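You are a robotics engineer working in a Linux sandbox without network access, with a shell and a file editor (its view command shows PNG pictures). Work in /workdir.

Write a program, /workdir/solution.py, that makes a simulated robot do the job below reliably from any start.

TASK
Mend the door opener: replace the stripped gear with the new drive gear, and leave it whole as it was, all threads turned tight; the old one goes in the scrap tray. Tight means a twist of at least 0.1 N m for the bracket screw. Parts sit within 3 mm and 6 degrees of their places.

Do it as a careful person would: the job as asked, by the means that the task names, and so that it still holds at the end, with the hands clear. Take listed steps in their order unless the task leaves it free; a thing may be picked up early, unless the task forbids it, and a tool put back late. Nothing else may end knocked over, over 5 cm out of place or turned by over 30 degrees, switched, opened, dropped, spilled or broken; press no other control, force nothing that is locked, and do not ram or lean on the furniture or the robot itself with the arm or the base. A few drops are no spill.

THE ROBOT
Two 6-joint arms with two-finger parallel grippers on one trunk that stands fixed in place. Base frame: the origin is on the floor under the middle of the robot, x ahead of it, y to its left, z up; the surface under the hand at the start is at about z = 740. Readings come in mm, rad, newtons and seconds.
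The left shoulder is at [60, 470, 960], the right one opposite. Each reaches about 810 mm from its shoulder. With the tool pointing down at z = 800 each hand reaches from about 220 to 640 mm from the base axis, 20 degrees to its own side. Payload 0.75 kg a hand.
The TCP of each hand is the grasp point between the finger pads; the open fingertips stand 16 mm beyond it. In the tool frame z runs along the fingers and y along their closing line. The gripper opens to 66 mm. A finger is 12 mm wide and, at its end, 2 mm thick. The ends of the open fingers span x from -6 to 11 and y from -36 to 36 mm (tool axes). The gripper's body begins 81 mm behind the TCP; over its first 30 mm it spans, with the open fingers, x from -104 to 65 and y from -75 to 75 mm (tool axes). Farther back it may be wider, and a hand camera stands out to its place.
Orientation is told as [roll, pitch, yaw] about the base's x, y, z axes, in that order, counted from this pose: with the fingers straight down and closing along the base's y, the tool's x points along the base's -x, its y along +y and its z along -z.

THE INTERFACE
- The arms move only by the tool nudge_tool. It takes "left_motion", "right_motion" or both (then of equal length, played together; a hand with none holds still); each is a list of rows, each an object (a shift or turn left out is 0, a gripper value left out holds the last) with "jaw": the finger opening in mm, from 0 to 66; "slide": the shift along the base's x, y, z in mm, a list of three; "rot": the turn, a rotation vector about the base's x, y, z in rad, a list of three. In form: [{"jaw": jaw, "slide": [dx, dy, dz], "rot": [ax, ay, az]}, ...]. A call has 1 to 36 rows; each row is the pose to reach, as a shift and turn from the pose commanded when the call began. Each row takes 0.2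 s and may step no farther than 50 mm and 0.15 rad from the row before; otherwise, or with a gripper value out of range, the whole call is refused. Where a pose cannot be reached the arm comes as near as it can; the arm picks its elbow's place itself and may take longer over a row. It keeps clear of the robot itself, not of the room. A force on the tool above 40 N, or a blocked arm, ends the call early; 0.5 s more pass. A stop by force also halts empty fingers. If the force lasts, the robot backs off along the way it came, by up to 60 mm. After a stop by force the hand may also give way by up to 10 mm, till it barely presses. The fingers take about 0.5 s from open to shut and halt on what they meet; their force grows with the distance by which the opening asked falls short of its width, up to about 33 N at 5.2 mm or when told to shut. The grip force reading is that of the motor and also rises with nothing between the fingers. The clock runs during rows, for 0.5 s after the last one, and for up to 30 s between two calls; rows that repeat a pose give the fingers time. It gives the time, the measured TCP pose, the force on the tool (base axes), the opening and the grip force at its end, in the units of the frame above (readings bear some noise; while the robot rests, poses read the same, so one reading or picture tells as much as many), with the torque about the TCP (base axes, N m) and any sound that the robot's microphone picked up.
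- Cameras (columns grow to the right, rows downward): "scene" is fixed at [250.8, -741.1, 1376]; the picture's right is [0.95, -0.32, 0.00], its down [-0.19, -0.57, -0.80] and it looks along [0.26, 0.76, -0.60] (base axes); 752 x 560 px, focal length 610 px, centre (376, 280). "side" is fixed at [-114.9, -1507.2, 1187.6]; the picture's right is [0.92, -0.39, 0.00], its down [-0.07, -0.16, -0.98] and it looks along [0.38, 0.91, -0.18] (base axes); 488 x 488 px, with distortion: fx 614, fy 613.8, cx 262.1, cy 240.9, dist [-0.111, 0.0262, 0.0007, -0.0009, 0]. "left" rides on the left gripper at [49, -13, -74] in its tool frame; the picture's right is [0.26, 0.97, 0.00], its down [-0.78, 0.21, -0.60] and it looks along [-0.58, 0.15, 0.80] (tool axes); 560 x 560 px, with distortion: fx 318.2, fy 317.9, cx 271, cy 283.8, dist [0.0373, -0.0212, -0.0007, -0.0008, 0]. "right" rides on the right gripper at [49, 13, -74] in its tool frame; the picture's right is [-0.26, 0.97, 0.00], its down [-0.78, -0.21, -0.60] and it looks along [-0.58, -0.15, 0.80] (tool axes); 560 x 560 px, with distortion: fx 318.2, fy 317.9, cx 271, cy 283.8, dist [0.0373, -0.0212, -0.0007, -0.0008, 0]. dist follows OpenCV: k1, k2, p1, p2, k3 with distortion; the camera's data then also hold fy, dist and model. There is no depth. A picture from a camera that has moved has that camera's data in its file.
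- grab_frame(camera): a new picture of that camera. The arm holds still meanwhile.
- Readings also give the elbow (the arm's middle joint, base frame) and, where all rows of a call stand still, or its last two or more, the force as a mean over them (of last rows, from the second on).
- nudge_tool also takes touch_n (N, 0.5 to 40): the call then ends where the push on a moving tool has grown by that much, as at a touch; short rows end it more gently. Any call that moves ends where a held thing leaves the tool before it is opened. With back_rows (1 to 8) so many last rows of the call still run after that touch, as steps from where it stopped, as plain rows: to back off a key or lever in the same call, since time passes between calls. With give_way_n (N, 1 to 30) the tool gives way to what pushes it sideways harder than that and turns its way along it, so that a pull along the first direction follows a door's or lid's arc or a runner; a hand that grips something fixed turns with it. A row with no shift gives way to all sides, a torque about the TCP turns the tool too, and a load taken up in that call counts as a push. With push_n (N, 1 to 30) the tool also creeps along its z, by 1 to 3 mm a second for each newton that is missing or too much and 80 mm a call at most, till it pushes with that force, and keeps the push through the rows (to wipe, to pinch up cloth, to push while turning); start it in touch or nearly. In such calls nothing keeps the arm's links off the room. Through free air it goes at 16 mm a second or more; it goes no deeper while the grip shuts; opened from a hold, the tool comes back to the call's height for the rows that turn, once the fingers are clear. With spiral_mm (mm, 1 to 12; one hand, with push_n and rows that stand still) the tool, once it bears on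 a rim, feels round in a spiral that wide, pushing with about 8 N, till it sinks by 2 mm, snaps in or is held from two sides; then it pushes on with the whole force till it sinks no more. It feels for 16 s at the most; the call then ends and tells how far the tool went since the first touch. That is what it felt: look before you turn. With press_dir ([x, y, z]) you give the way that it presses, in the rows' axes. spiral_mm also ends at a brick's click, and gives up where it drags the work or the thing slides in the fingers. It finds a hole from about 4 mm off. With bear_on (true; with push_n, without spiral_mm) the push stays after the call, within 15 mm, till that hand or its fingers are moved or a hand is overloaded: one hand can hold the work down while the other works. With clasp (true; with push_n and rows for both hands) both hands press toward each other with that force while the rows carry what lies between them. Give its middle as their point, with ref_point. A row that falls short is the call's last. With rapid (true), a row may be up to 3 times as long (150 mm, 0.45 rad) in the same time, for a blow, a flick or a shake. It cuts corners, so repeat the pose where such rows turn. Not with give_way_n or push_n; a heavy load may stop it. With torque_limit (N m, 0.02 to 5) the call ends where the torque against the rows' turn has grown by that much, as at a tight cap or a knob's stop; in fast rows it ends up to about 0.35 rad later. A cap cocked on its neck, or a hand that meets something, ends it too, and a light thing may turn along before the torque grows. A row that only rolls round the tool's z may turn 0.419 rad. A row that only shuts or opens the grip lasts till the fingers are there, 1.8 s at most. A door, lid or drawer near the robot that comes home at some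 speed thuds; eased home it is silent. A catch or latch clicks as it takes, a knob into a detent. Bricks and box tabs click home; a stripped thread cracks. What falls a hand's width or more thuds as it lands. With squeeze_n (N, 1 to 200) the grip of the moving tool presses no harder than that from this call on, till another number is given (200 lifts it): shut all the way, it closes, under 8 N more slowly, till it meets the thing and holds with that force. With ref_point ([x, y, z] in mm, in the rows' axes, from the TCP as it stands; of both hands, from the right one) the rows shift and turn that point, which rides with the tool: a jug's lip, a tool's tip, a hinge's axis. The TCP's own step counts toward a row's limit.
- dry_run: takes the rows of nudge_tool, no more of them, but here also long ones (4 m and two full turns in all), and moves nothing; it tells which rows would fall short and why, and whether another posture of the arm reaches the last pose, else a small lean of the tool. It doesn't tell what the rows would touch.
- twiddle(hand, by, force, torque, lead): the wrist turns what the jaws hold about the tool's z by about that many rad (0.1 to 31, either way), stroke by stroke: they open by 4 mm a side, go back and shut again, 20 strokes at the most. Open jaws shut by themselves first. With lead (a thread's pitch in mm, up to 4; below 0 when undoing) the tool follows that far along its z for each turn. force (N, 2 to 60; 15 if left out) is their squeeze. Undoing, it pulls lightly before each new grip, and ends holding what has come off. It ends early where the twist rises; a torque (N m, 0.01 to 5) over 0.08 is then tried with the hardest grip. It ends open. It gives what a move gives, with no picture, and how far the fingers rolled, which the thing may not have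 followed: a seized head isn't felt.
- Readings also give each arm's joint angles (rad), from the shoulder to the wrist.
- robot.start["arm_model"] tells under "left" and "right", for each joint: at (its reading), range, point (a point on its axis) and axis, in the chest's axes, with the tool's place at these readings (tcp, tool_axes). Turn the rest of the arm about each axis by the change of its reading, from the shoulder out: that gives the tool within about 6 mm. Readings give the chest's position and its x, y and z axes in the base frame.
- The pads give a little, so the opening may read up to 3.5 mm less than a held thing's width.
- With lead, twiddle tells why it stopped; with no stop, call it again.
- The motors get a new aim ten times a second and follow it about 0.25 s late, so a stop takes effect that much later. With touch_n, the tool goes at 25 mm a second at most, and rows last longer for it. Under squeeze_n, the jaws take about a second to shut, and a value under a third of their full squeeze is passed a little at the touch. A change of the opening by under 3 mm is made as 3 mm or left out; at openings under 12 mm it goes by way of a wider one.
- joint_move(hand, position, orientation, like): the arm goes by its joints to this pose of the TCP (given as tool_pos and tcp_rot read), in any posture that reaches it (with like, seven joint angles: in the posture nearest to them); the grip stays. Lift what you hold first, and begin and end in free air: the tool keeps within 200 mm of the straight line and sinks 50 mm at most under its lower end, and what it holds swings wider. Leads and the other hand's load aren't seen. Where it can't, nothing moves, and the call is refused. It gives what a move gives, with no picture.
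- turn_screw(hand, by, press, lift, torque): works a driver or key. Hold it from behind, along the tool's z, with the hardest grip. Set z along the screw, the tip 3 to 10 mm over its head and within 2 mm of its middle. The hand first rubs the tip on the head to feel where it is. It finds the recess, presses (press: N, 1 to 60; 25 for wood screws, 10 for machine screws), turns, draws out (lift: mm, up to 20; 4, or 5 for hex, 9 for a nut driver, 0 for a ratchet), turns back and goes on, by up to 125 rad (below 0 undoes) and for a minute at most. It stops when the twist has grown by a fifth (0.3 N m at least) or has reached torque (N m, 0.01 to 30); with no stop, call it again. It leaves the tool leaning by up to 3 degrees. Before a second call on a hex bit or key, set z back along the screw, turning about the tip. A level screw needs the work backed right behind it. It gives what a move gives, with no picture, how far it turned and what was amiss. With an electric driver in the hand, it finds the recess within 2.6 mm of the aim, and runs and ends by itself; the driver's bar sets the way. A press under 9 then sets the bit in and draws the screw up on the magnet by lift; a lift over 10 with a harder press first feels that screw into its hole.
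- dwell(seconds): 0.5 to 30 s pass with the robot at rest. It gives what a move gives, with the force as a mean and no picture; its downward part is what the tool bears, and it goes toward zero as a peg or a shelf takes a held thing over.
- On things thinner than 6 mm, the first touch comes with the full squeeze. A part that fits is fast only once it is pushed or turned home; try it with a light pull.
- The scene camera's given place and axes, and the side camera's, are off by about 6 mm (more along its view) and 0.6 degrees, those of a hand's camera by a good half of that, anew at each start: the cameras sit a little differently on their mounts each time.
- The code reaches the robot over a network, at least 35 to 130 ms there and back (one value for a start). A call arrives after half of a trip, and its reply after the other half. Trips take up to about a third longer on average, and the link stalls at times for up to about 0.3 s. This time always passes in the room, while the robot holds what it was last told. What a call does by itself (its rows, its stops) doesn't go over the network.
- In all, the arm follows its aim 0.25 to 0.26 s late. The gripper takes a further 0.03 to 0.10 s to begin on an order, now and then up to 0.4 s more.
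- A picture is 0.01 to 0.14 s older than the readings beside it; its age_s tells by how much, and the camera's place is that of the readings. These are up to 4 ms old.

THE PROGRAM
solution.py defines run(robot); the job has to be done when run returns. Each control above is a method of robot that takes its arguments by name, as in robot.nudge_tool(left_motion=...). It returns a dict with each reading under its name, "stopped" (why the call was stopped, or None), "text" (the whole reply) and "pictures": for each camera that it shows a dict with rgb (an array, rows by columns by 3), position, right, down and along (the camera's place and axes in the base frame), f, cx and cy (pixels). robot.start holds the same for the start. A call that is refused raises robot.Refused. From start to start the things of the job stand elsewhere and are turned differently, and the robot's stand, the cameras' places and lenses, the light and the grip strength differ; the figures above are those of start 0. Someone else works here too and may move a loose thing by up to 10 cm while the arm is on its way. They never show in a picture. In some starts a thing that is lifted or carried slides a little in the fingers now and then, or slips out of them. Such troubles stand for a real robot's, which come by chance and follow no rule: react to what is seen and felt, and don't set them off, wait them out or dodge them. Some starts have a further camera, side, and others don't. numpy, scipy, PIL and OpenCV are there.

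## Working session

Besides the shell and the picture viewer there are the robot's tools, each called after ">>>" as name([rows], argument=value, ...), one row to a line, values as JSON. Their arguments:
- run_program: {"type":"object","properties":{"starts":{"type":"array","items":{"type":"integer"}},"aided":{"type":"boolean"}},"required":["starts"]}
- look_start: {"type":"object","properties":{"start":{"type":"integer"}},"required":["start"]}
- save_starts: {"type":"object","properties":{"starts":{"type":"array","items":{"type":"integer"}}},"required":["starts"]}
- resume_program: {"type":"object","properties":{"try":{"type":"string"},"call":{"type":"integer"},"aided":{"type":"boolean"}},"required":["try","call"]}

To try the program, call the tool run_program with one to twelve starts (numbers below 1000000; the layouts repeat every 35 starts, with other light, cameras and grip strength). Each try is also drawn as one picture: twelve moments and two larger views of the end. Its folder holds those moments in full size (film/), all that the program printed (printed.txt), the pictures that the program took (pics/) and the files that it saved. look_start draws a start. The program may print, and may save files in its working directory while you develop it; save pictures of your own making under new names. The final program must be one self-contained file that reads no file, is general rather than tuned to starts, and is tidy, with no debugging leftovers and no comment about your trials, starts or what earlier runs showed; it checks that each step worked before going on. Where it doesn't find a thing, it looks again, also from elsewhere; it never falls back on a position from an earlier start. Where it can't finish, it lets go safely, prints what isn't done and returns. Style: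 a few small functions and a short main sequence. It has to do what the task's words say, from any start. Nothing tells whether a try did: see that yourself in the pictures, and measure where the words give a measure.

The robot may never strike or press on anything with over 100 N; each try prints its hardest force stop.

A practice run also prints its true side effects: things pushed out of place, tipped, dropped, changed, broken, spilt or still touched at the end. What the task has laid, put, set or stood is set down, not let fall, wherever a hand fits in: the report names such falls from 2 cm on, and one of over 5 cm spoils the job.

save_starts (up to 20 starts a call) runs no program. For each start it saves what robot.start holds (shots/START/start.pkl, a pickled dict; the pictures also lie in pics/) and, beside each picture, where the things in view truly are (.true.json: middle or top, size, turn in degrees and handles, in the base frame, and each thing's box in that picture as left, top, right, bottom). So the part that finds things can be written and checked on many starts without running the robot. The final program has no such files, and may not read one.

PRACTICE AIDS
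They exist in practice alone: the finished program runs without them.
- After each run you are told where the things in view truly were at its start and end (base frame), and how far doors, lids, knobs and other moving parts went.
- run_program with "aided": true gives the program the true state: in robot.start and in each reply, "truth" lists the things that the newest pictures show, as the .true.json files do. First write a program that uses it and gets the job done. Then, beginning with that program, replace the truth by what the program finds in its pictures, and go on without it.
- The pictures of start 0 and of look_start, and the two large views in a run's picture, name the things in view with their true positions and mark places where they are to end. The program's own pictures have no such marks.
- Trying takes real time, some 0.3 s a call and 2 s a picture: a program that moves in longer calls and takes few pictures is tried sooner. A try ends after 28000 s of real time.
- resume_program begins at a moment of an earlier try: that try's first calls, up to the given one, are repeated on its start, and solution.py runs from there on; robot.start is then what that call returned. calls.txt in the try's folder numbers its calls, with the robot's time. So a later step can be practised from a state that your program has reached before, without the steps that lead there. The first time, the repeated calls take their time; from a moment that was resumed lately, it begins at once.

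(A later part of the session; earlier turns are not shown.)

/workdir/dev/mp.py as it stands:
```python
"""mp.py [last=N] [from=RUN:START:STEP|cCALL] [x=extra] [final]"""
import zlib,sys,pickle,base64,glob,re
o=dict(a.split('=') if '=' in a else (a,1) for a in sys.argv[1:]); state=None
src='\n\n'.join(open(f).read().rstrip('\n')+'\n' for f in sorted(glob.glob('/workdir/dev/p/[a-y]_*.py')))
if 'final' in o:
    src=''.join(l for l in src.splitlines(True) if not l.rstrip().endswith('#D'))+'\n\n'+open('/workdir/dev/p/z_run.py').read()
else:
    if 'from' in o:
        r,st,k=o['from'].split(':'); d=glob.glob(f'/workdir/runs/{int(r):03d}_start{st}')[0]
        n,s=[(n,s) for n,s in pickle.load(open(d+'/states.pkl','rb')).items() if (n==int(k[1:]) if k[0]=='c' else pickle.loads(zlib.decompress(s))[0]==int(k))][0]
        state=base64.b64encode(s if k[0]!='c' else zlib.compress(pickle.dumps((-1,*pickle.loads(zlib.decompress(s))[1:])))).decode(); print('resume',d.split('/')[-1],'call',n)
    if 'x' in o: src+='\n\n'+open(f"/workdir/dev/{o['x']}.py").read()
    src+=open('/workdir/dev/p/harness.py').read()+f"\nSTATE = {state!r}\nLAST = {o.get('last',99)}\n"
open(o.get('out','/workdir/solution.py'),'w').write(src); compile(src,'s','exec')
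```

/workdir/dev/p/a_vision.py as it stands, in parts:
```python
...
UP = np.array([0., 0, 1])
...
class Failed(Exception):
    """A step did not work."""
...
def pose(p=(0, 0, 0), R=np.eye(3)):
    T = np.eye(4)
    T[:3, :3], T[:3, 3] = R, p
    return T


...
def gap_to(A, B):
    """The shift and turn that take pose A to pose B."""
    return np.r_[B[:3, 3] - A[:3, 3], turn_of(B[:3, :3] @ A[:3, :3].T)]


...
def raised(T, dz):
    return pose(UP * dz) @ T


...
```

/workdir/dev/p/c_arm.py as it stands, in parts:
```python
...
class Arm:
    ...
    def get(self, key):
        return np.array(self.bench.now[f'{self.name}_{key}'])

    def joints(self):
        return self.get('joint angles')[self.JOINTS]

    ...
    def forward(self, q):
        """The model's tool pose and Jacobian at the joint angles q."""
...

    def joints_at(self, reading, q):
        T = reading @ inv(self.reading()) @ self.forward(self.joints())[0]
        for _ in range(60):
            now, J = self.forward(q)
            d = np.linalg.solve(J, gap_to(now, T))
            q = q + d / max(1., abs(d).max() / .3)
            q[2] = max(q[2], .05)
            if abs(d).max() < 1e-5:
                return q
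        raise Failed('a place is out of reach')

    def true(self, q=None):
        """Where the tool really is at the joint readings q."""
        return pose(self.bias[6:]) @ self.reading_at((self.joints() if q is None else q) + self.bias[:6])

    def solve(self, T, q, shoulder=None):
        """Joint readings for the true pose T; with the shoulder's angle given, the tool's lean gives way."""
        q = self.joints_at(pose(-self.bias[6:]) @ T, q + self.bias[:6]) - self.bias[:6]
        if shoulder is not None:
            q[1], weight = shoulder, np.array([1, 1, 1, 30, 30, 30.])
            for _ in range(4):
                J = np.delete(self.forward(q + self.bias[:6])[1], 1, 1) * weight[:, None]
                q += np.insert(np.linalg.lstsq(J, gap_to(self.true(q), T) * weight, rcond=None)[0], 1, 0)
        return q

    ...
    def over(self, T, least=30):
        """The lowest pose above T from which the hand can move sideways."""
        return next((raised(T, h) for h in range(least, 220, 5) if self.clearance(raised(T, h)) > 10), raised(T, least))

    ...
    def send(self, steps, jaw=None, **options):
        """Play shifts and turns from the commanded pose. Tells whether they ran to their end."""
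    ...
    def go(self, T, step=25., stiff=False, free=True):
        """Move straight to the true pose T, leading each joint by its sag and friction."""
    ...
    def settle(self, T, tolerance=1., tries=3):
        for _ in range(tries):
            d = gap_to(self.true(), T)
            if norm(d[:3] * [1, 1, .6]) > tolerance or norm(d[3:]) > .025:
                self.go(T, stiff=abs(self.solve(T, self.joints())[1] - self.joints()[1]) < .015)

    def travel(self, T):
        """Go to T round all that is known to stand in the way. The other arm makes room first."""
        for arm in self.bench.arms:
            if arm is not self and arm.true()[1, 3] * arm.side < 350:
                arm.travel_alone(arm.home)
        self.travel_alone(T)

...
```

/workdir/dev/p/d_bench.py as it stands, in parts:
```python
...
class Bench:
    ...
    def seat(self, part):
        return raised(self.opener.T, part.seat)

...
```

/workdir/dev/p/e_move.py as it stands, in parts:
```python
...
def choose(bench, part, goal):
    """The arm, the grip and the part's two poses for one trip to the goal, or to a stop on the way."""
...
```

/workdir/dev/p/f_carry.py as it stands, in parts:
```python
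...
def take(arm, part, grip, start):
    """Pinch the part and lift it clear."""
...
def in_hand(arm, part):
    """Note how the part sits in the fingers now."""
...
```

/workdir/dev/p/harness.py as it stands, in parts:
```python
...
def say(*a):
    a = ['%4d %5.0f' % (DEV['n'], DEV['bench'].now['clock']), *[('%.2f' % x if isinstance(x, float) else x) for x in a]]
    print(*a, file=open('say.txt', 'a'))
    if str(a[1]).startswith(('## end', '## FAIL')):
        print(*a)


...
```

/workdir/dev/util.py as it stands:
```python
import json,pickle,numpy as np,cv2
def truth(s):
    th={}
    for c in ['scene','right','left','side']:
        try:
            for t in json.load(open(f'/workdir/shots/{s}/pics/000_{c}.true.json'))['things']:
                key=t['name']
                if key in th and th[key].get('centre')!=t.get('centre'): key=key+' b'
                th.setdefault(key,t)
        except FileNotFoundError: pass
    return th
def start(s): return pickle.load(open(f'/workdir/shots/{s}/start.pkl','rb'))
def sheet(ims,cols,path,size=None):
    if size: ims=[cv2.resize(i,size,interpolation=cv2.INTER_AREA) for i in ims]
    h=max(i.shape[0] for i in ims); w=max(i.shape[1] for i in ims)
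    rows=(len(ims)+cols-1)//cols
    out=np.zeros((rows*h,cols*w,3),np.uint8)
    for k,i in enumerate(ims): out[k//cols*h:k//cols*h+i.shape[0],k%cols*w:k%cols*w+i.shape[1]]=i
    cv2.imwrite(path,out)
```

View /workdir/start0/pics/000_scene.png

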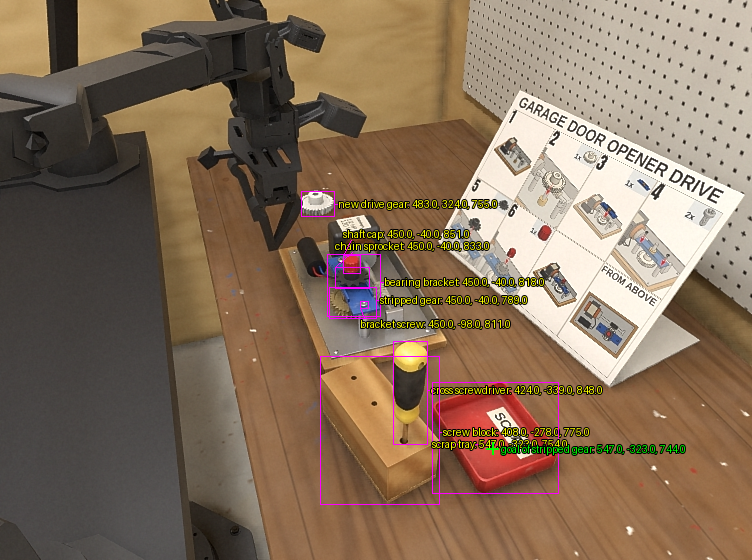

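```bash
cd /workdir/dev; cut -c1-150 ../runs/038_start26/say.txt | tail -60; python3 -c "
from util import *
for k,t in truth(0).items(): print({k:v for k,v in t.items() if k!='box'})"
```

```text
  62   100 ## end 0 cpu 0.38
  62   100 choose sprocket left cost 14.00 tilt 8.02 [(array([307., -63., 739.]), np.float64(-0.0), 49), (array([447.,  18., 825.]), np.float64(0.0), 
  63   101   route left [array([307., -65., 800.]), array([307., -64., 803.])] room 26.77 15
  65   102   locate left [0. 0. 0.] [-0.  0.  0.] 0.00 [2.32 1.78 1.25]
  65   102 spot sprocket [-0.21 -0.    0.38] [0.08 0.32 0.  ] 0.74
  65   102    * chain sprocket [311.0, -73.0, 748.0] -105.00 0
  68   108 pinched sprocket [-0.18  0.65  0.29] 22.1 [-4.9 10.7  1.4]
  69   110   route left [array([306., -62., 792.]), array([306., -62., 900.]), array([444.,  20., 900.]), array([447.,  17., 894.])] room 10.63 9.63
  73   116   locate left [ 0.17 -0.09  0.45] [-0.04 -0.02 -0.02] 0.85 [0.18 0.22 0.19]
  73   116 in hand sprocket [-0.33 -0.06  0.19] [ 0.01  1.68 -0.  ] 0.77 at [448.54  16.25 868.88] 22.1
  73   116    * chain sprocket [452.0, 9.0, 877.0] -88.00 0
  76   120 over (0, 0) [-0.09 -0.17 -1.82]
  77   123     [ 0.11 -0.26 12.8 ] [-2.9  3.4  8.2]
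  78   124     [ 0.15 -0.13 10.63] [-0.2 -0.8  9.9]
  79   125     [-0.14  0.1   7.63] [-2.6  0.8  8. ]
  80   126     [-0.35  0.32  2.78] [-3.2  3.3  6. ]
  81   127     [-0.14  0.22  0.79] [-2.   2.6  6.4]
  83   130   locate left [0.01 0.26 0.1 ] [0.   0.03 0.02] 0.89 [0.17 0.21 0.2 ]
  83   130 in hand sprocket [ 0.74  0.1  -0.31] [-0.16  1.83  0.03] 0.79 at [445.21  19.38 871.05] 22.1
  83   130    * chain sprocket [449.0, 12.0, 879.0] -87.00 5
  85   133 over (0, 0) [-0.22  0.5  -0.47]
  86   136     [ 1.91 -2.37 18.96] [ 1.2  0.2 15. ]
  87   137     [ 1.6  -1.47 19.11] [ 6.5 -8.8 14.1]
  88   138     [ 1.3  -1.16 19.11] [ 11.  -12.6  11.6]
  89   140     [ 1.09 -0.89 19.08] [  9.1 -10.    9. ]
  90   141     [ 0.9  -0.59 18.93] [ 15.6 -18.1  11.1]
  91   142     [-1.91  3.16 12.55] [ 12.6 -14.3   4.1]
  92   143     [-1.79  2.6   3.89] [-0.8  2.6  1.2]
  93   144     [-1.69  2.08 -1.17] [-7.7  9.1  4.2]
  95   147   locate left [-0.14 -0.   -0.05] [-0.01  0.03  0.01] 0.84 [0.17 0.2  0.19]
  95   147 in hand sprocket [-1.   -0.06 -0.96] [ 0.38 -0.88 -0.07] 0.80 at [445.23  18.03 871.98] 22.1
  95   147    * chain sprocket [449.0, 10.0, 881.0] -86.00 2
  98   150 over (1.5, -1.5) [-0.93 -0.02 -0.9 ]
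  99   154     [ 3.78 -4.39 24.06] [ 2.9 -3.  18.5]
 100   155     [ 0.77 -0.84 24.09] [ 8.9 -9.5 16.4]
 101   156     [-1.83  2.12 15.3 ] [  9.3 -10.5  11.6]
 102   157     [-1.62  1.88 15.03] [-7.8  7.4  9.3]
 103   158     [-1.42  1.17 14.73] [-12.9  15.5  15.6]
 104   159     [-0.92  0.94 13.7 ] [-17.1  20.6  16.3]
 105   160     [-1.1   0.82  0.37] [-14.9  17.4   4.5]
 107   163   locate left [0.05 0.15 0.05] [0.02 0.   0.  ] 0.84 [0.17 0.2  0.2 ]
 107   163 in hand sprocket [ 0.33  0.22 -1.09] [-0.46 -0.83  0.08] 0.71 at [446.91  17.34 876.23] 22.1
 107   163    * chain sprocket [450.0, 10.0, 886.0] -86.00 4
 108   165 over (-1.5, 1.5) [-0.05  0.41 -0.18]
 109   168     [ 1.17 -0.62  4.58] [ 3.  -3.   2.5]
 110   169     [ 0.77 -0.18 -0.51] [ 7.9 -9.3  4. ]
 112   172   locate left [ 0.25 -0.2   0.18] [-0.04 -0.07 -0.02] 0.83 [0.17 0.2  0.2 ]
 112   172 in hand sprocket [ 0.12 -0.26 -0.52] [ 0.4   0.13 -0.07] 0.76 at [444.55  17.67 876.07] 22.1
 112   172    * chain sprocket [448.0, 10.0, 885.0] -86.00 3
 113   174 over (2, 2) [-0.4  -0.44  0.21]
 114   177     [-1.85 -2.09 10.47] [-2.2  1.8  7.7]
 115   178     [-1.75 -2.    9.67] [-3.5  1.8 12.4]
 116   179     [-2.11 -1.76  4.8 ] [-0.1 -2.4  4.7]
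 117   180     [-1.91 -1.83  2.7 ] [-2.9  0.3  5.1]
 118   181     [-1.78 -1.98  0.23] [-2.5 -1.9  8. ]
{'name': 'new drive gear', 'centre': [483.0, 324.0, 755.0], 'size': [71.0, 71.0, 30.0], 'yaw': -6.0, 'tilt': 0, 'foot_top_z': [740.0, 770.0]}
{'name': 'bearing bracket', 'centre': [450.0, -40.0, 818.0], 'size': [144.0, 40.0, 13.0], 'yaw': -90.0, 'tilt': 0, 'foot_top_z': [812.0, 825.0]}
{'name': 'chain sprocket', 'centre': [450.0, -40.0, 833.0], 'size': [50.0, 50.0, 17.0], 'yaw': -90.0, 'tilt': 0, 'foot_top_z': [825.0, 842.0]}
{'name': 'bracket screw', 'centre': [450.0, -98.0, 811.0], 'size': [11.0, 11.0, 18.0], 'yaw': -90.0, 'tilt': 0, 'foot_top_z': [802.0, 820.0]}
{'name': 'shaft cap', 'centre': [450.0, -40.0, 851.0], 'size': [24.0, 23.0, 17.0], 'yaw': -90.0, 'tilt': 0, 'foot_top_z': [842.0, 859.0]}
{'name': 'stripped gear', 'centre': [450.0, -40.0, 789.0], 'size': [71.0, 71.0, 30.0], 'yaw': -90.0, 'tilt': 0, 'foot_top_z': [774.0, 804.0]}
{'name': 'scrap tray inside', 'top': [547.0, -323.0, 744.0], 'size': [100.0, 120.0], 'yaw': 4.0}
{'name': 'cross screwdriver', 'centre': [424.0, -339.0, 848.0], 'size': [204.0, 34.0, 31.0], 'yaw': -96.0, 'tilt': 86, 'foot_top_z': [745.0, 951.0], 'handles': [[424.0, -335.0, 905.0]]}
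{'name': 'screw block', 'centre': [408.0, -278.0, 775.0], 'size': [162.0, 70.0, 70.0], 'yaw': -78.0, 'tilt': 0, 'foot_top_z': [740.0, 810.0]}
{'name': 'scrap tray', 'centre': [547.0, -323.0, 754.0], 'size': [130.0, 110.0, 28.0], 'yaw': -86.0, 'tilt': 0, 'foot_top_z': [740.0, 768.0]}
```

```bash
cd /workdir/dev; cat > x1.py <<'E'
def extra(b):
    part = b.sprocket
    arm, grip, start, end = choose(b, part, b.seat(part))
    take(arm, part, grip, start)
    arm.travel(arm.over(end @ grip))
    for trial, off in enumerate([(0, 0), (0, 0), (1.5, -1.5), (-1.5, 1.5), (2, 2), (0,0), (1.5, -1.5), (-2,-2)]):
        in_hand(arm, part)
        hand = pose(end[:3, 3] + [*off, 0] - (end @ grip @ part.held)[:3, 3]) @ end @ grip
        arm.settle(arm.over(hand))
        say('over', off, gap_to(arm.over(hand), arm.true())[:3])
        arm.go(raised(hand, 2), 5, free=False)
        for k in range(10):
            d = gap_to(arm.true(), hand); F = arm.get('ft_force')
            say('   ', -d[:3], F)
            if d[2] > -2: break
            push = np.r_[.7 * d[:2], -3 if F[2] < 10 else 0, 0, 0, 0]
            w = np.r_[0, 0, 0, 0, 0, .14]
            arm.send([push + w * s for s in (1, 1, 0, -1, -1, 0)])
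        arm.go(raised(arm.over(hand), 4), 6, free=False)
E
grep -n "resume" ../runs/038_start26/printed.txt | head; head -5 ../runs/038_start26/calls.txt; ls ../runs | tail -8
```

```text
1 1.0 s joint_move
2 2.0 s nudge_tool
3 4.8 s nudge_tool
4 5.0 s grab_frame
5 5.9 s joint_move
034_start6
035_start26
035_start4
036_start26
036_start4
037_start26
037_start4
038_start26
```

```bash
cd /workdir/dev; grep "##" ../runs/037_start26/say.txt; python3 mp.py from=37:26:3 last=0 x=x1
```

```text
   0     0 ## 0 find the things
  14    22 ## 1 take off the cap
  38    61 ## 2 take off the sprocket
  62   100 ## 3 put the sprocket back
  76   124 ## FAILED in 3
resume 037_start26 call 62
```

>>> resume_program(try="037_start26", call=62, aided=true)

```text
start 26: the program ran to its end; ended at 284 s after 102 calls; force stops 0; side effects: opn sprocket is still touched; picture: runs/039_start26/film.png
truly, at the start (base frame, mm): new drive gear middle [585.0, 292.0, 755.0], turned 28.0 degrees; bearing bracket middle [450.0, 10.0, 818.0], turned -90.0 degrees; chain sprocket middle [450.0, 10.0, 833.0], turned -90.0 degrees; bracket screw middle [450.0, 68.0, 811.0], turned -90.0 degrees; bracket screw middle [450.0, -48.0, 811.0], turned -90.0 degrees; shaft cap middle [450.0, 10.0, 851.0], turned -90.0 degrees; stripped gear middle [450.0, 10.0, 789.0], turned -90.0 degrees; scrap tray inside top [578.0, -189.0, 744.0], turned -7.0 degrees; cross screwdriver middle [398.0, -365.0, 848.0], turned -110.0 degrees; screw block middle [397.0, -301.0, 775.0], turned -92.0 degrees; scrap tray middle [578.0, -189.0, 754.0], turned -97.0 degrees
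truly, at the end (base frame, mm): new drive gear middle [585.0, 292.0, 755.0], turned 28.0 degrees; bearing bracket middle [450.0, 10.0, 818.0], turned -90.0 degrees; chain sprocket middle [451.0, 6.0, 890.0], turned -86.0 degrees; bracket screw middle [450.0, 68.0, 811.0], turned -90.0 degrees; bracket screw middle [450.0, -48.0, 811.0], turned -90.0 degrees; shaft cap middle [335.0, 12.0, 748.0], turned -99.0 degrees; stripped gear middle [450.0, 10.0, 789.0], turned -90.0 degrees; scrap tray inside top [578.0, -189.0, 744.0], turned -7.0 degrees; cross screwdriver middle [398.0, -365.0, 848.0], turned -110.0 degrees; scrap tray middle [578.0, -189.0, 754.0], turned -97.0 degrees; screw block middle [397.0, -301.0, 775.0], turned -92.0 degrees; leaflet middle [798.0, 72.0, 873.0], turned -101.0 degrees
  62   100 ## end 0 cpu 0.42
```

```bash
cd /workdir/dev; grep -v "locate\|route" ../runs/039_start26/say.txt | cut -c1-120 | tail -80
```

```text
  74   118    * chain sprocket [449.0, 12.0, 877.0] -89.00 1
  76   120 over (0, 0) [ 0.69 -0.25  0.85]
  77   123     [ 4.85 -4.89 24.49] [ 2.9 -2.5 16.8]
  78   125     [ 0.56 -0.85 16.19] [ 2.8 -3.9 12.2]
  79   127     [ 0.04 -0.89 15.59] [ 1.7 -1.8  9.7]
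  80   129     [-0.06 -0.47 14.21] [-5.6  8.4  8.7]
  81   130     [-0.45  0.03 10.6 ] [ 2.1 -1.9  9.6]
  82   132     [-1.    0.32 -1.05] [ 2.3 -4.2  5.1]
  84   136 in hand sprocket [ 0.56  0.27 -1.23] [-0.15  1.6   0.04] 0.78 at [446.13  17.86 872.57] 22.1
  84   136    * chain sprocket [450.0, 10.0, 882.0] -87.00 5
  87   139 over (0, 0) [ 0.65 -0.43  1.84]
  88   142     [ 0.58 -0.3  15.02] [-1.   2.7 17.8]
  89   144     [ 0.78 -0.46 13.24] [-12.7  15.2  14.3]
  90   146     [0.29 0.21 7.81] [-4.1  5.2  7.5]
  91   148     [ 0.21 -0.09 -0.81] [-7.3  8.2  1.2]
  93   151 in hand sprocket [ 1.02 -0.07 -1.48] [-0.22 -0.51  0.04] 0.78 at [443.75  20.37 868.89] 22.1
  93   151    * chain sprocket [447.0, 12.0, 878.0] -86.00 5
  95   154 over (1.5, -1.5) [-0.41 -0.58 -0.19]
  96   157     [ 3.55 -4.49 26.21] [ 3.9 -4.5 15. ]
  97   159     [ 2.79 -3.5  26.46] [-2.7  2.7  9. ]
  98   161     [ 1.2  -1.38 26.52] [ 8.1 -8.5 15.9]
  99   163     [ 0.77 -0.37 26.4 ] [ 3.7 -3.1 15. ]
 100   165     [ 0.61 -0.01 26.42] [ 1.4 -0.5 14.2]
 101   166     [ 0.    0.5  25.97] [ 2.7 -2.5 13.3]
 102   168     [-2.68  3.07  8.72] [ 5.1 -5.9  2.3]
 103   170     [-2.72  2.57  4.01] [-6.5  7.5 -1.2]
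 104   172     [-2.42  2.62 -0.02] [-5.5  5.7  2.7]
 106   176 in hand sprocket [ 0.03 -0.35 -0.36] [ 0.72  0.68 -0.14] 0.78 at [447.97  15.7  877.81] 22.1
 106   176    * chain sprocket [452.0, 8.0, 887.0] -86.00 4
 109   179 over (-1.5, 1.5) [-0.46  0.42 -4.05]
 110   182     [ 0.05 -0.49  9.76] [-0.5  0.1  3.3]
 111   184     [ 0.09 -0.01  3.04] [-0.2  0.2  1.6]
 112   186     [ 0.09 -0.24  0.83] [-2.7  2.8  1.5]
 114   189 in hand sprocket [ 0.31  0.08 -0.7 ] [ 0.3   0.71 -0.05] 0.79 at [445.77  19.74 875.95] 22.1
 114   189    * chain sprocket [450.0, 12.0, 884.0] -86.00 4
 115   190 over (2, 2) [-0.32  0.42 -0.69]
 116   194     [ 4.33 -4.57 27.35] [ 3.3 -3.5 16.6]
 117   196     [ 2.66 -4.03 27.46] [ 2.3 -2.  14.3]
 118   198     [ 0.75 -1.48 27.41] [ 2.5 -2.6 13.5]
 119   199     [ 0.16 -0.89 27.51] [ 3.7 -4.6 14.7]
 120   201     [-3.52 -0.19 15.96] [ 1.  -1.7  0.3]
 121   203     [-3.63 -0.25 10.07] [ 2.4 -5.   1.4]
 122   205     [-3.33 -0.4   3.29] [-4.1  2.  -2.5]
 123   207     [-2.84 -0.66  1.34] [ 2.4 -4.2  5.6]
 125   210 in hand sprocket [0.13 0.06 0.04] [-0.19  0.08  0.04] 0.79 at [448.69  19.58 878.08] 22.1
 125   210    * chain sprocket [453.0, 12.0, 886.0] -86.00 5
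 126   211 over (0, 0) [-0.05  0.2   1.17]
 127   215     [ 4.5  -4.53 26.37] [ 1.6 -1.  16.8]
 128   217     [ 2.92 -3.22 26.52] [ 4.  -3.9 15.5]
 129   218     [ 1.25 -1.4  26.63] [ 1.9 -1.8 13.3]
 130   220     [-1.35  1.77 13.9 ] [0.4 0.6 0.5]
 131   222     [-1.31  1.84  8.37] [ 3.1 -3.1  3.1]
 132   224     [-1.46  1.85  4.36] [ 1.  -0.2  3. ]
 133   226     [-1.27  1.27  0.9 ] [-2.2  4.6  6. ]
 135   229 in hand sprocket [-0.19 -0.05  0.16] [-0.16 -0.77  0.02] 0.75 at [448.23  15.8  879.79] 22.1
 135   229    * chain sprocket [452.0, 8.0, 888.0] -86.00 5
 136   230 over (1.5, -1.5) [-0.1  -0.21  0.14]
 137   234     [ 3.9  -4.39 26.24] [ 4.1 -3.8 16.1]
 138   236     [ 2.66 -3.51 26.45] [ 7.5 -8.3 14.2]
 139   238     [ 0.29 -0.42 26.61] [-4.6  5.3 10.5]
 140   240     [ 0.21 -0.45 26.52] [ 6.6 -8.7 14.6]
 141   241     [ 0.12 -0.35 26.56] [-0.5  1.2 10.1]
 142   243     [-0.18  0.2  26.43] [ 6.1 -6.6 14.4]
 143   245     [-0.36  0.25 26.33] [ 6.2 -7.3 14.7]
 144   247     [-0.25  0.02 26.44] [ 4.3 -5.4 13.2]
 145   249     [ 0.34 -0.61 26.48] [ 2.2 -1.9 12.3]
 146   251     [ 0.31 -0.52 26.45] [-3.6  3.2  9.4]
 149   255 in hand sprocket [ 0.15 -0.03 -0.32] [-0.14  0.38  0.03] 0.71 at [449.14  15.52 879.61] 22.1
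 149   255    * chain sprocket [453.0, 8.0, 888.0] -86.00 6
 152   258 over (-2, -2) [ 0.26 -0.6  -0.88]
 153   262     [ 4.74 -5.24 25.78] [ 4.7 -4.7 16.3]
 154   264     [ 2.84 -3.18 26.09] [ 5.6 -8.3 12.5]
 155   266     [ 0.52 -0.17 26.41] [-2.1  2.3  8.8]
 156   268     [ 0.64 -0.32 26.47] [-3.1  3.9 11.7]
 157   270     [ 0.53 -0.13 26.45] [-2.7  3.6 11.5]
 158   272     [ 0.73 -0.58 26.49] [ 0.3  0.8 11.4]
 159   274     [ 0.24  0.15 26.38] [ 5.4 -6.4 14.2]
 160   275     [ 0.15  0.11 26.47] [-1.6  3.  11.9]
 161   277     [ 0.14  0.16 26.38] [ 6.  -6.3 14.3]
 162   279     [0.07 3.51 9.92] [-1.2  2.4 -2.8]
```

```bash
cd /workdir/dev; cat > x1.py <<'E'
def lower(arm, hand):
    rock = 2
    for _ in range(20):
        height = (arm.true() - hand)[2, 3]
        if height < 2:
            break
        arm.go(raised(hand, max(height - 12, -2)), 5, free=False)
        say('   ', gap_to(hand, arm.true())[:3], arm.get('ft_force'))
        if (arm.true() - hand)[2, 3] > max(height - 5, 2):
            rock = min(rock + 1.5, 8)
            x = np.r_[np.cross(arm.true()[:3, 1], UP), 0, 0, 0]; y = np.r_[arm.true()[:3, 1], 0, 0, 0]
            arm.send([rock * (x * np.sin(a) + .5 * y * np.sin(2 * a)) for a in np.linspace(0, 2 * np.pi, 13)[1:]])
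            say('     rock', rock, gap_to(hand, arm.true())[:3], arm.get('ft_force'))


def extra(b):
    part = b.sprocket
    arm, grip, start, end = choose(b, part, b.seat(part))
    take(arm, part, grip, start)
    arm.travel(arm.over(end @ grip))
    for trial, off in enumerate([(0, 0), (0, 0), (1.5, -1.5), (-1.5, 1.5), (2, 2), (0,0), (1.5, -1.5), (-2,-2)]):
        in_hand(arm, part)
        hand = pose(end[:3, 3] + [*off, 0] - (end @ grip @ part.held)[:3, 3]) @ end @ grip
        arm.settle(arm.over(hand))
        say('over', off, gap_to(arm.over(hand), arm.true())[:3])
        lower(arm, hand)
        arm.go(raised(arm.over(hand), 4), 6, free=False)
E
python3 mp.py from=37:26:3 last=0 x=x1
```

```text
resume 037_start26 call 62
```

>>> resume_program(try="037_start26", call=62, aided=true)

```text
start 26: the program ran to its end; ended at 202 s after 51 calls; force stops 0; side effects: opn sprocket is still touched; picture: runs/040_start26/film.png
truly, at the start (base frame, mm): new drive gear middle [585.0, 292.0, 755.0], turned 28.0 degrees; bearing bracket middle [450.0, 10.0, 818.0], turned -90.0 degrees; chain sprocket middle [450.0, 10.0, 833.0], turned -90.0 degrees; bracket screw middle [450.0, 68.0, 811.0], turned -90.0 degrees; bracket screw middle [450.0, -48.0, 811.0], turned -90.0 degrees; shaft cap middle [450.0, 10.0, 851.0], turned -90.0 degrees; stripped gear middle [450.0, 10.0, 789.0], turned -90.0 degrees; scrap tray inside top [578.0, -189.0, 744.0], turned -7.0 degrees; cross screwdriver middle [398.0, -365.0, 848.0], turned -110.0 degrees; screw block middle [397.0, -301.0, 775.0], turned -92.0 degrees; scrap tray middle [578.0, -189.0, 754.0], turned -97.0 degrees
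truly, at the end (base frame, mm): new drive gear middle [585.0, 292.0, 755.0], turned 28.0 degrees; bearing bracket middle [450.0, 10.0, 818.0], turned -90.0 degrees; chain sprocket middle [453.0, 7.0, 888.0], turned -86.0 degrees; bracket screw middle [450.0, 68.0, 811.0], turned -90.0 degrees; bracket screw middle [450.0, -48.0, 811.0], turned -90.0 degrees; shaft cap middle [335.0, 12.0, 748.0], turned -99.0 degrees; stripped gear middle [450.0, 10.0, 789.0], turned -90.0 degrees; scrap tray inside top [578.0, -189.0, 744.0], turned -7.0 degrees; cross screwdriver middle [398.0, -365.0, 848.0], turned -110.0 degrees; scrap tray middle [578.0, -189.0, 754.0], turned -97.0 degrees; screw block middle [397.0, -301.0, 775.0], turned -92.0 degrees; leaflet middle [798.0, 72.0, 873.0], turned -101.0 degrees
  62   100 ## end 0 cpu 0.39
)
                          ~~~~~~~~~~~~~~^^^^^^^^^^^^^^^^^^^^^^^^^
  File "solution.py", line 444, in joints_at
    raise Failed('a place is out of reach')
<run_path>.Failed: a place is out of reach

 113   202 ## FAILED in 0
```

```bash
cd /workdir/dev; grep -v "locate\|route" ../runs/040_start26/say.txt | cut -c1-120 | tail -90
```

```text
  62   100 ## end 0 cpu 0.39
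  62   100 choose sprocket left cost 14.00 tilt 8.02 [(array([307., -63., 739.]), np.float64(-0.0), 49), (array([447.,  
  65   102 spot sprocket [-0.12  0.1   0.14] [0.21 0.15 0.  ] 0.70
  65   102    * chain sprocket [311.0, -73.0, 748.0] -105.00 0
  69   108 pinched sprocket [ 0.37 -0.63  0.59] 22.1 [ 0.4 -2.1  1.2]
  74   117 in hand sprocket [ 0.03 -0.    0.52] [-0.35  1.51  0.06] 0.80 at [446.04  19.7  867.72] 22.1
  74   117    * chain sprocket [450.0, 12.0, 876.0] -88.00 1
  75   119 over (0, 0) [-0.78 -0.23 -0.62]
  76   121     [ 0.12 -1.14 39.87] [ 11.1 -12.4   0.6]
  77   123     [ 0.31 -1.47 31.69] [ 1.4 -1.6 -1. ]
  78   125     [ 0.55 -1.37 25.61] [ 3.1 -3.2  7.1]
  79   127     [ 0.15 -0.48 16.47] [ 1.7 -1.8  4.8]
  80   129     [ 0.34 -0.12 14.18] [-1.   0.2 14. ]
  81   132      rock 3.50 [ 0.06 -0.17 12.74] [-11.7  13.    8.9]
  82   134     [ 0.05 -0.39 12.12] [-11.7  12.5  11.2]
  83   137      rock 5.00 [-0.23 -0.15 -0.08] [-10.   11.7  -1.8]
  85   140 in hand sprocket [ 1.07 -0.06 -0.59] [ 0.29  1.3  -0.06] 0.76 at [444.3   18.98 873.92] 22.1
  85   140    * chain sprocket [448.0, 11.0, 883.0] -86.00 3
  88   144 over (0, 0) [-1.08 -0.03 -2.08]
  89   146     [ 0.73 -1.23 42.19] [-0.1  0.1  2.7]
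  90   148     [ 1.33 -2.82 41.67] [ 2.3 -4.1  1. ]
  91   151      rock 3.50 [ 0.03 -0.84 35.98] [-6.   7.3 -3.6]
  92   153     [ 1.42 -0.77 27.85] [ 3.  -2.6  1.2]
  93   155     [ 1.54 -2.08 26.27] [ 8.4 -9.8  6.8]
  94   158      rock 5.00 [ 0.84 -1.38 26.99] [-9.4 11.5 -1.6]
  95   160     [ 0.74 -1.07 24.91] [-4.1  4.7  6.9]
  96   163      rock 6.50 [ 0.94 -1.17 17.4 ] [-7.5  9.4 -2.6]
  97   165     [ 1.05 -1.19 16.9 ] [ 0.5 -2.  13.8]
  98   168      rock 8.00 [ 0.81 -0.97 16.39] [-11.4  14.1   7.8]
  99   170     [ 0.84 -0.95 16.27] [-2.   2.7 10.6]
 100   173      rock 8 [ 0.95 -1.17 15.83] [-11.8  13.5   7.3]
 101   175     [ 1.05 -1.15 15.59] [-11.9  14.2   8.4]
 102   178      rock 8 [ 1.05 -1.14 14.8 ] [-10.5  13.3   7.5]
 103   180     [ 0.95 -0.88 14.32] [ 0.8  0.1 14.8]
 104   184      rock 8 [ 1.05 -1.45 12.52] [-10.7  12.8   5.9]
 105   186     [ 1.05 -1.44 12.08] [-11.7  13.5   7.8]
 106   189      rock 8 [ 1.27 -1.46  2.28] [-8.1  8.7 -3. ]
 107   190     [ 1.56 -1.65  3.32] [-8.8 10.8 -1.7]
 108   193      rock 8 [ 1.07 -1.44  4.41] [-7.7  8.7 -1.6]
 109   194     [ 1.36 -1.12  3.47] [-3.1  3.4  1. ]
 110   198      rock 8 [ 0.96 -1.04  0.27] [-6.9  6.7 -3.3]
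 112   201 in hand sprocket [ 2.74 -0.01 -2.09] [ 0.24 -1.27 -0.04] 0.81 at [444.    19.89 876.38] 22.1
 112   201    * chain sprocket [447.0, 13.0, 886.0] -86.00 2
 113   202 Traceback (most recent call last):
  File "solution.py", line 1026, in run
    extra(bench)
    ~~~~~^^^^^^^
  File "solution.py", line 935, in extra
    arm.settle(arm.over(hand))
    ~~~~~~~~~~^^^^^^^^^^^^^^^^
  File "solution.py", line 598, in settle
    self.go(T, stiff=abs(self.solve(T, self.joints())[1] - self.joints()[1]) < .015)
    ~~~~~~~^^^^^^^^^^^^^^^^^^^^^^^^^^^^^^^^^^^^^^^^^^^^^^^^^^^^^^^^^^^^^^^^^^^^^^^^^
  File "solution.py", line 585, in go
    off = self.joints() - self.joints_at(self.aim, self.joints())
                          ~~~~~~~~~~~~~~^^^^^^^^^^^^^^^^^^^^^^^^^
  File "solution.py", line 444, in joints_at
    raise Failed('a place is out of reach')
<run_path>.Failed: a place is out of reach

 113   202 ## FAILED in 0
```

```bash
cd /workdir/dev; python3 - <<'E'
import re
s=open('p/c_arm.py').read()
s=s.replace("""            if abs(d).max() < 1e-5:
                return q
        raise Failed('a place is out of reach')
""","""            if abs(d).max() < 1e-5:
                break
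        return q
""")
s=s.replace("""            d = np.linalg.solve(J, gap_to(now, T))
            q = q + d / max(1., abs(d).max() / .3)
            q[2] = max(q[2], .05)
""","""            d = np.linalg.solve(J, gap_to(now, T))
            if q[2] + d[2] < .1:
                d = np.insert(self.without(J, 2, gap_to(now, T) - J[:, 2] * (.1 - q[2])), 2, .1 - q[2])
            q = q + d / max(1., abs(d).max() / .3)
""")
s=s.replace("""            q[1], weight = shoulder, np.array([1, 1, 1, 30, 30, 30.])
            for _ in range(4):
                J = np.delete(self.forward(q + self.bias[:6])[1], 1, 1) * weight[:, None]
                q += np.insert(np.linalg.lstsq(J, gap_to(self.true(q), T) * weight, rcond=None)[0], 1, 0)
""","""            q[1] = shoulder
            for _ in range(4):
                q += np.insert(self.without(self.forward(q + self.bias[:6])[1], 1, gap_to(self.true(q), T)), 1, 0)
""")
s=s.replace("""    def joints_at(self""","""    @staticmethod
    def without(J, joint, gap):
        \"\"\"The turns of the other joints that close the gap; the tool's lean gives way.\"\"\"
        weight = np.array([1, 1, 1, 30, 30, 30.])
        return np.linalg.lstsq(np.delete(J, joint, 1) * weight[:, None], gap * weight, rcond=None)[0]

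    def joints_at(self""")
s=s.replace("""        \"\"\"Joint readings for the true pose T; with the shoulder's angle given, the tool's lean gives way.\"\"\"""","""        \"\"\"Joint readings near q for the true pose T, if need be with the shoulder's angle given.\"\"\"""")
open('p/c_arm.py','w').write(s)
E
cat > x1.py <<'E'
def lower(arm, hand):
    rock = 2
    for _ in range(20):
        height = (arm.true() - hand)[2, 3]
        if height < 2:
            break
        arm.go(raised(hand, max(height - 15, -4)), 5, free=False)
        say('   ', gap_to(hand, arm.true())[:3], arm.get('ft_force'))
        if (arm.true() - hand)[2, 3] > max(height - 5, 2):
            rock = min(rock + 1, 6)
            y = arm.true()[:3, 1]; x = np.cross(y, UP)
            arm.send([np.r_[rock * (x * np.sin(a) + .4 * y * np.sin(2 * a)), .14 * UP * np.sin(2 * a) + .04 * y * np.sin(3 * a)] for a in np.linspace(0, 2 * np.pi, 17)[1:]])
            say('     rock', rock, gap_to(hand, arm.true())[:3], arm.get('ft_force'))


def extra(b):
    part = b.sprocket
    arm, grip, start, end = choose(b, part, b.seat(part))
    take(arm, part, grip, start)
    arm.travel(arm.over(end @ grip))
    for trial, off in enumerate([(0, 0), (0, 0), (1.5, -1.5), (-1.5, 1.5), (2, 2), (0,0), (1.5, -1.5), (-2,-2)]):
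        in_hand(arm, part)
        hand = pose(end[:3, 3] + [*off, 0] - (end @ grip @ part.held)[:3, 3]) @ end @ grip
        arm.settle(arm.over(hand))
        say('over', off, gap_to(arm.over(hand), arm.true())[:3], arm.joints()[2])
        lower(arm, hand)
        arm.go(raised(arm.over(hand), 4), 6, free=False)
E
python3 mp.py from=37:26:3 last=0 x=x1
```

```text
resume 037_start26 call 62
```

>>> resume_program(try="037_start26", call=62, aided=true)

```text
start 26: the program ran to its end; ended at 274 s after 94 calls; force stops 0; side effects: opn sprocket is still touched; picture: runs/041_start26/film.png
truly, at the start (base frame, mm): new drive gear middle [585.0, 292.0, 755.0], turned 28.0 degrees; bearing bracket middle [450.0, 10.0, 818.0], turned -90.0 degrees; chain sprocket middle [450.0, 10.0, 833.0], turned -90.0 degrees; bracket screw middle [450.0, 68.0, 811.0], turned -90.0 degrees; bracket screw middle [450.0, -48.0, 811.0], turned -90.0 degrees; shaft cap middle [450.0, 10.0, 851.0], turned -90.0 degrees; stripped gear middle [450.0, 10.0, 789.0], turned -90.0 degrees; scrap tray inside top [578.0, -189.0, 744.0], turned -7.0 degrees; cross screwdriver middle [398.0, -365.0, 848.0], turned -110.0 degrees; screw block middle [397.0, -301.0, 775.0], turned -92.0 degrees; scrap tray middle [578.0, -189.0, 754.0], turned -97.0 degrees
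truly, at the end (base frame, mm): new drive gear middle [585.0, 292.0, 755.0], turned 28.0 degrees; bearing bracket middle [450.0, 10.0, 818.0], turned -90.0 degrees; chain sprocket middle [450.0, 8.0, 860.0], turned -74.0 degrees; bracket screw middle [450.0, 68.0, 811.0], turned -90.0 degrees; bracket screw middle [450.0, -48.0, 811.0], turned -90.0 degrees; shaft cap middle [335.0, 12.0, 748.0], turned -99.0 degrees; stripped gear middle [450.0, 10.0, 789.0], turned -90.0 degrees; scrap tray inside top [578.0, -189.0, 744.0], turned -7.0 degrees; cross screwdriver middle [398.0, -365.0, 848.0], turned -110.0 degrees; scrap tray middle [578.0, -189.0, 754.0], turned -97.0 degrees; screw block middle [397.0, -301.0, 775.0], turned -92.0 degrees; leaflet middle [798.0, 72.0, 873.0], turned -101.0 degrees
  62   100 ## end 0 cpu 0.33
           ~~~~~~~~~~~~^^
Refused: row 1 steps farther than a row can; nothing moved

 156   274 ## FAILED in 0
```

```bash
cd /workdir/dev; grep -v "locate\|route" ../runs/041_start26/say.txt | cut -c1-120 | tail -90
```

```text
  89   148    * chain sprocket [449.0, 10.0, 879.0] -86.00 4
  91   150 over (1.5, -1.5) [-0.54 -0.57 -0.23] 0.48
  92   152     [ 0.06 -0.97 38.7 ] [ 0.8 -0.4 -1.3]
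  93   155     [ 0.06 -0.55 25.62] [-10.7  12.6   3.9]
  94   157     [ 0.77 -1.44 24.21] [ 3.2 -3.6  9.5]
  95   161      rock 3 [-0.94  0.09 20.25] [-11.8  13.4  -1.4]
  96   163     [-0.83  0.26 16.88] [-13.5  15.7  12.4]
  97   167      rock 4 [-0.51 -0.01  9.89] [-13.2  14.7   4.7]
  98   169     [-0.74  0.34  2.04] [-2.3  3.9  8.9]
  99   171     [-0.42  0.08  1.33] [-12.2  15.6   7. ]
 101   174 in hand sprocket [ 2.16  0.21 -1.58] [-0.79 -0.69  0.15] 0.76 at [444.95  19.8  865.84] 22.1
 101   174    * chain sprocket [449.0, 12.0, 875.0] -86.00 5
 104   177 over (-1.5, 1.5) [ 0.25  0.14 -3.6 ] 0.50
 105   180     [ 0.37 -0.09 34.97] [ 10.8 -13.3  -0.4]
 106   182     [ 0.6  -0.55 20.94] [-5.6  6.4 -2.9]
 107   184     [ 0.7  -0.42 10.53] [-0.9 -0.2  1.9]
 108   186     [ 0.52 -0.31  0.93] [0.7 0.2 3.1]
 110   190 in hand sprocket [ 0.03 -0.07 -0.67] [-0.1   1.1   0.01] 0.76 at [444.57  19.37 878.01] 22.1
 110   190    * chain sprocket [448.0, 11.0, 887.0] -86.00 4
 113   193 over (2, 2) [ 0.9  -0.35  3.81] 0.45
 114   195     [ 0.23 -0.19 41.95] [ 10.3 -12.2   0.6]
 115   197     [ 0.04 -0.46 26.9 ] [-0.1  0.4  1.5]
 116   200     [-2.46 -1.36 14.01] [-1.2  0.2  3. ]
 117   202     [-2.55 -1.03  1.77] [-2.5  2.4  4.6]
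 119   205 in hand sprocket [ 0.05 -0.18 -0.1 ] [ 0.95 -0.54 -0.2 ] 0.79 at [446.99  19.56 869.31] 22.1
 119   205    * chain sprocket [451.0, 12.0, 878.0] -86.00 4
 121   207 over (0, 0) [-0.56 -0.6   0.02] 0.44
 122   210     [-0.03 -0.73 38.42] [ 11.1 -12.2  -0.5]
 123   212     [-0.59  0.23 21.43] [-8.  10.5 -2. ]
 124   214     [-0.67  0.78  8.54] [-1.6  2.9  4.8]
 125   216     [-0.66  0.81  0.47] [-0.5 -0.1 11.9]
 127   219 in hand sprocket [ 0.11 -0.18  0.01] [ 0.78 -0.66 -0.16] 0.80 at [445.67  18.61 868.74] 22.1
 127   219    * chain sprocket [450.0, 11.0, 877.0] -86.00 4
 130   223 over (1.5, -1.5) [ 0.27 -1.89  6.73] 0.35
 131   225     [-0.72 -0.1  42.04] [ 4.9 -4.8 -1.4]
 132   227     [-0.01 -1.53 35.64] [ 2.3 -2.   2.2]
 133   229     [-0.8  -0.21 24.69] [ 2.  -2.7 13. ]
 134   232     [ 0.21 -1.09 21.89] [-0.1 -0.7 17.4]
 135   236      rock 3 [-0.45 -0.68 17.39] [-10.5  12.3  11.9]
 136   238     [-0.25 -0.78 17.3 ] [-13.7  16.8  17.8]
 137   242      rock 4 [ 0.23 -1.05  3.25] [-7.1  8.3  2.5]
 138   243     [ 0.24 -1.02 -1.2 ] [-8.4  9.9  4.3]
 140   247 in hand sprocket [ 4.25  0.2  -1.77] [ 0.17  0.38 -0.02] 0.85 at [444.93  19.53 868.98] 22.1
 140   247    * chain sprocket [449.0, 12.0, 878.0] -86.00 5
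 143   250 over (-2, -2) [-1.01  0.54 -3.  ] 0.27
 144   252     [ 0.93 -1.91 33.81] [ 6.4 -6.9 -1. ]
 145   255     [ 2.08  1.48 22.53] [-3.4  5.2 -2. ]
 146   257     [ 4.98 -3.92 25.94] [ 2.8 -4.4  5.7]
 147   261      rock 3 [ 2.   -6.15 25.86] [-9.2 10.2  0. ]
 148   263     [ 2.73 -6.9  25.77] [-2.7  2.7 11.7]
 149   267      rock 4 [ 3.27 -2.88 20.22] [-7.   9.   8.9]
 150   269     [ 4.89 -5.2  25.35] [ 4.4 -5.4  6.6]
 151   270      rock 5 [ 3.96 -2.01 10.98] [ 4.  -4.1 -1.1]
 152   271     [ 5.99 -3.85 25.32] [ 1.3 -0.8  4.5]
 153   272      rock 6 [ 5.78 -2.94 25.48] [ 0.1 -0.4  5.1]
 154   273     [ 2.89  0.85 25.05] [-3.2  3.7 -0.9]
 155   274      rock 6 [ 3.49  1.62 25.22] [ 1.5 -1.7 -0.7]
 156   274 Traceback (most recent call last):
  File "solution.py", line 1032, in run
    extra(bench)
    ~~~~~^^^^^^^
  File "solution.py", line 943, in extra
    lower(arm, hand)
    ~~~~~^^^^^^^^^^^
  File "solution.py", line 924, in lower
    arm.go(raised(hand, max(height - 15, -4)), 5, free=False)
    ~~~~~~^^^^^^^^^^^^^^^^^^^^^^^^^^^^^^^^^^^^^^^^^^^^^^^^^^^
  File "solution.py", line 588, in go
    if not self.follow(aims + aims[-1:]):
           ~~~~~~~~~~~^^^^^^^^^^^^^^^^^^
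  File "solution.py", line 598, in follow
    return all(self.send([gap_to(self.aim, A) for A in aims[k:k + 24]]) for k in range(0, len(aims), 24))
  File "solution.py", line 598, in <genexpr>
    return all(self.send([gap_to(self.aim, A) for A in aims[k:k + 24]]) for k in range(0, len(aims), 24))
               ~~~~~~~~~^^^^^^^^^^^^^^^^^^^^^^^^^^^^^^^^^^^^^^^^^^^^^^^
  File "solution.py", line 570, in send
    stopped = self.bench.call('nudge_tool', **{self.name + '_motion': rows}, **options)['stopped']
              ~~~~~~~~~~~~~~~^^^^^^^^^^^^^^^^^^^^^^^^^^^^^^^^^^^^^^^^^^^^^^^^^^^^^^^^^^
  File "solution.py", line 991, in call
    reply = plain(self, name, **kw)
  File "solution.py", line 650, in call
    reply = getattr(self.robot, name)(**arguments)
           ~~~~~~~~~~~~^^
Refused: row 1 steps farther than a row can; nothing moved

 156   274 ## FAILED in 0
```

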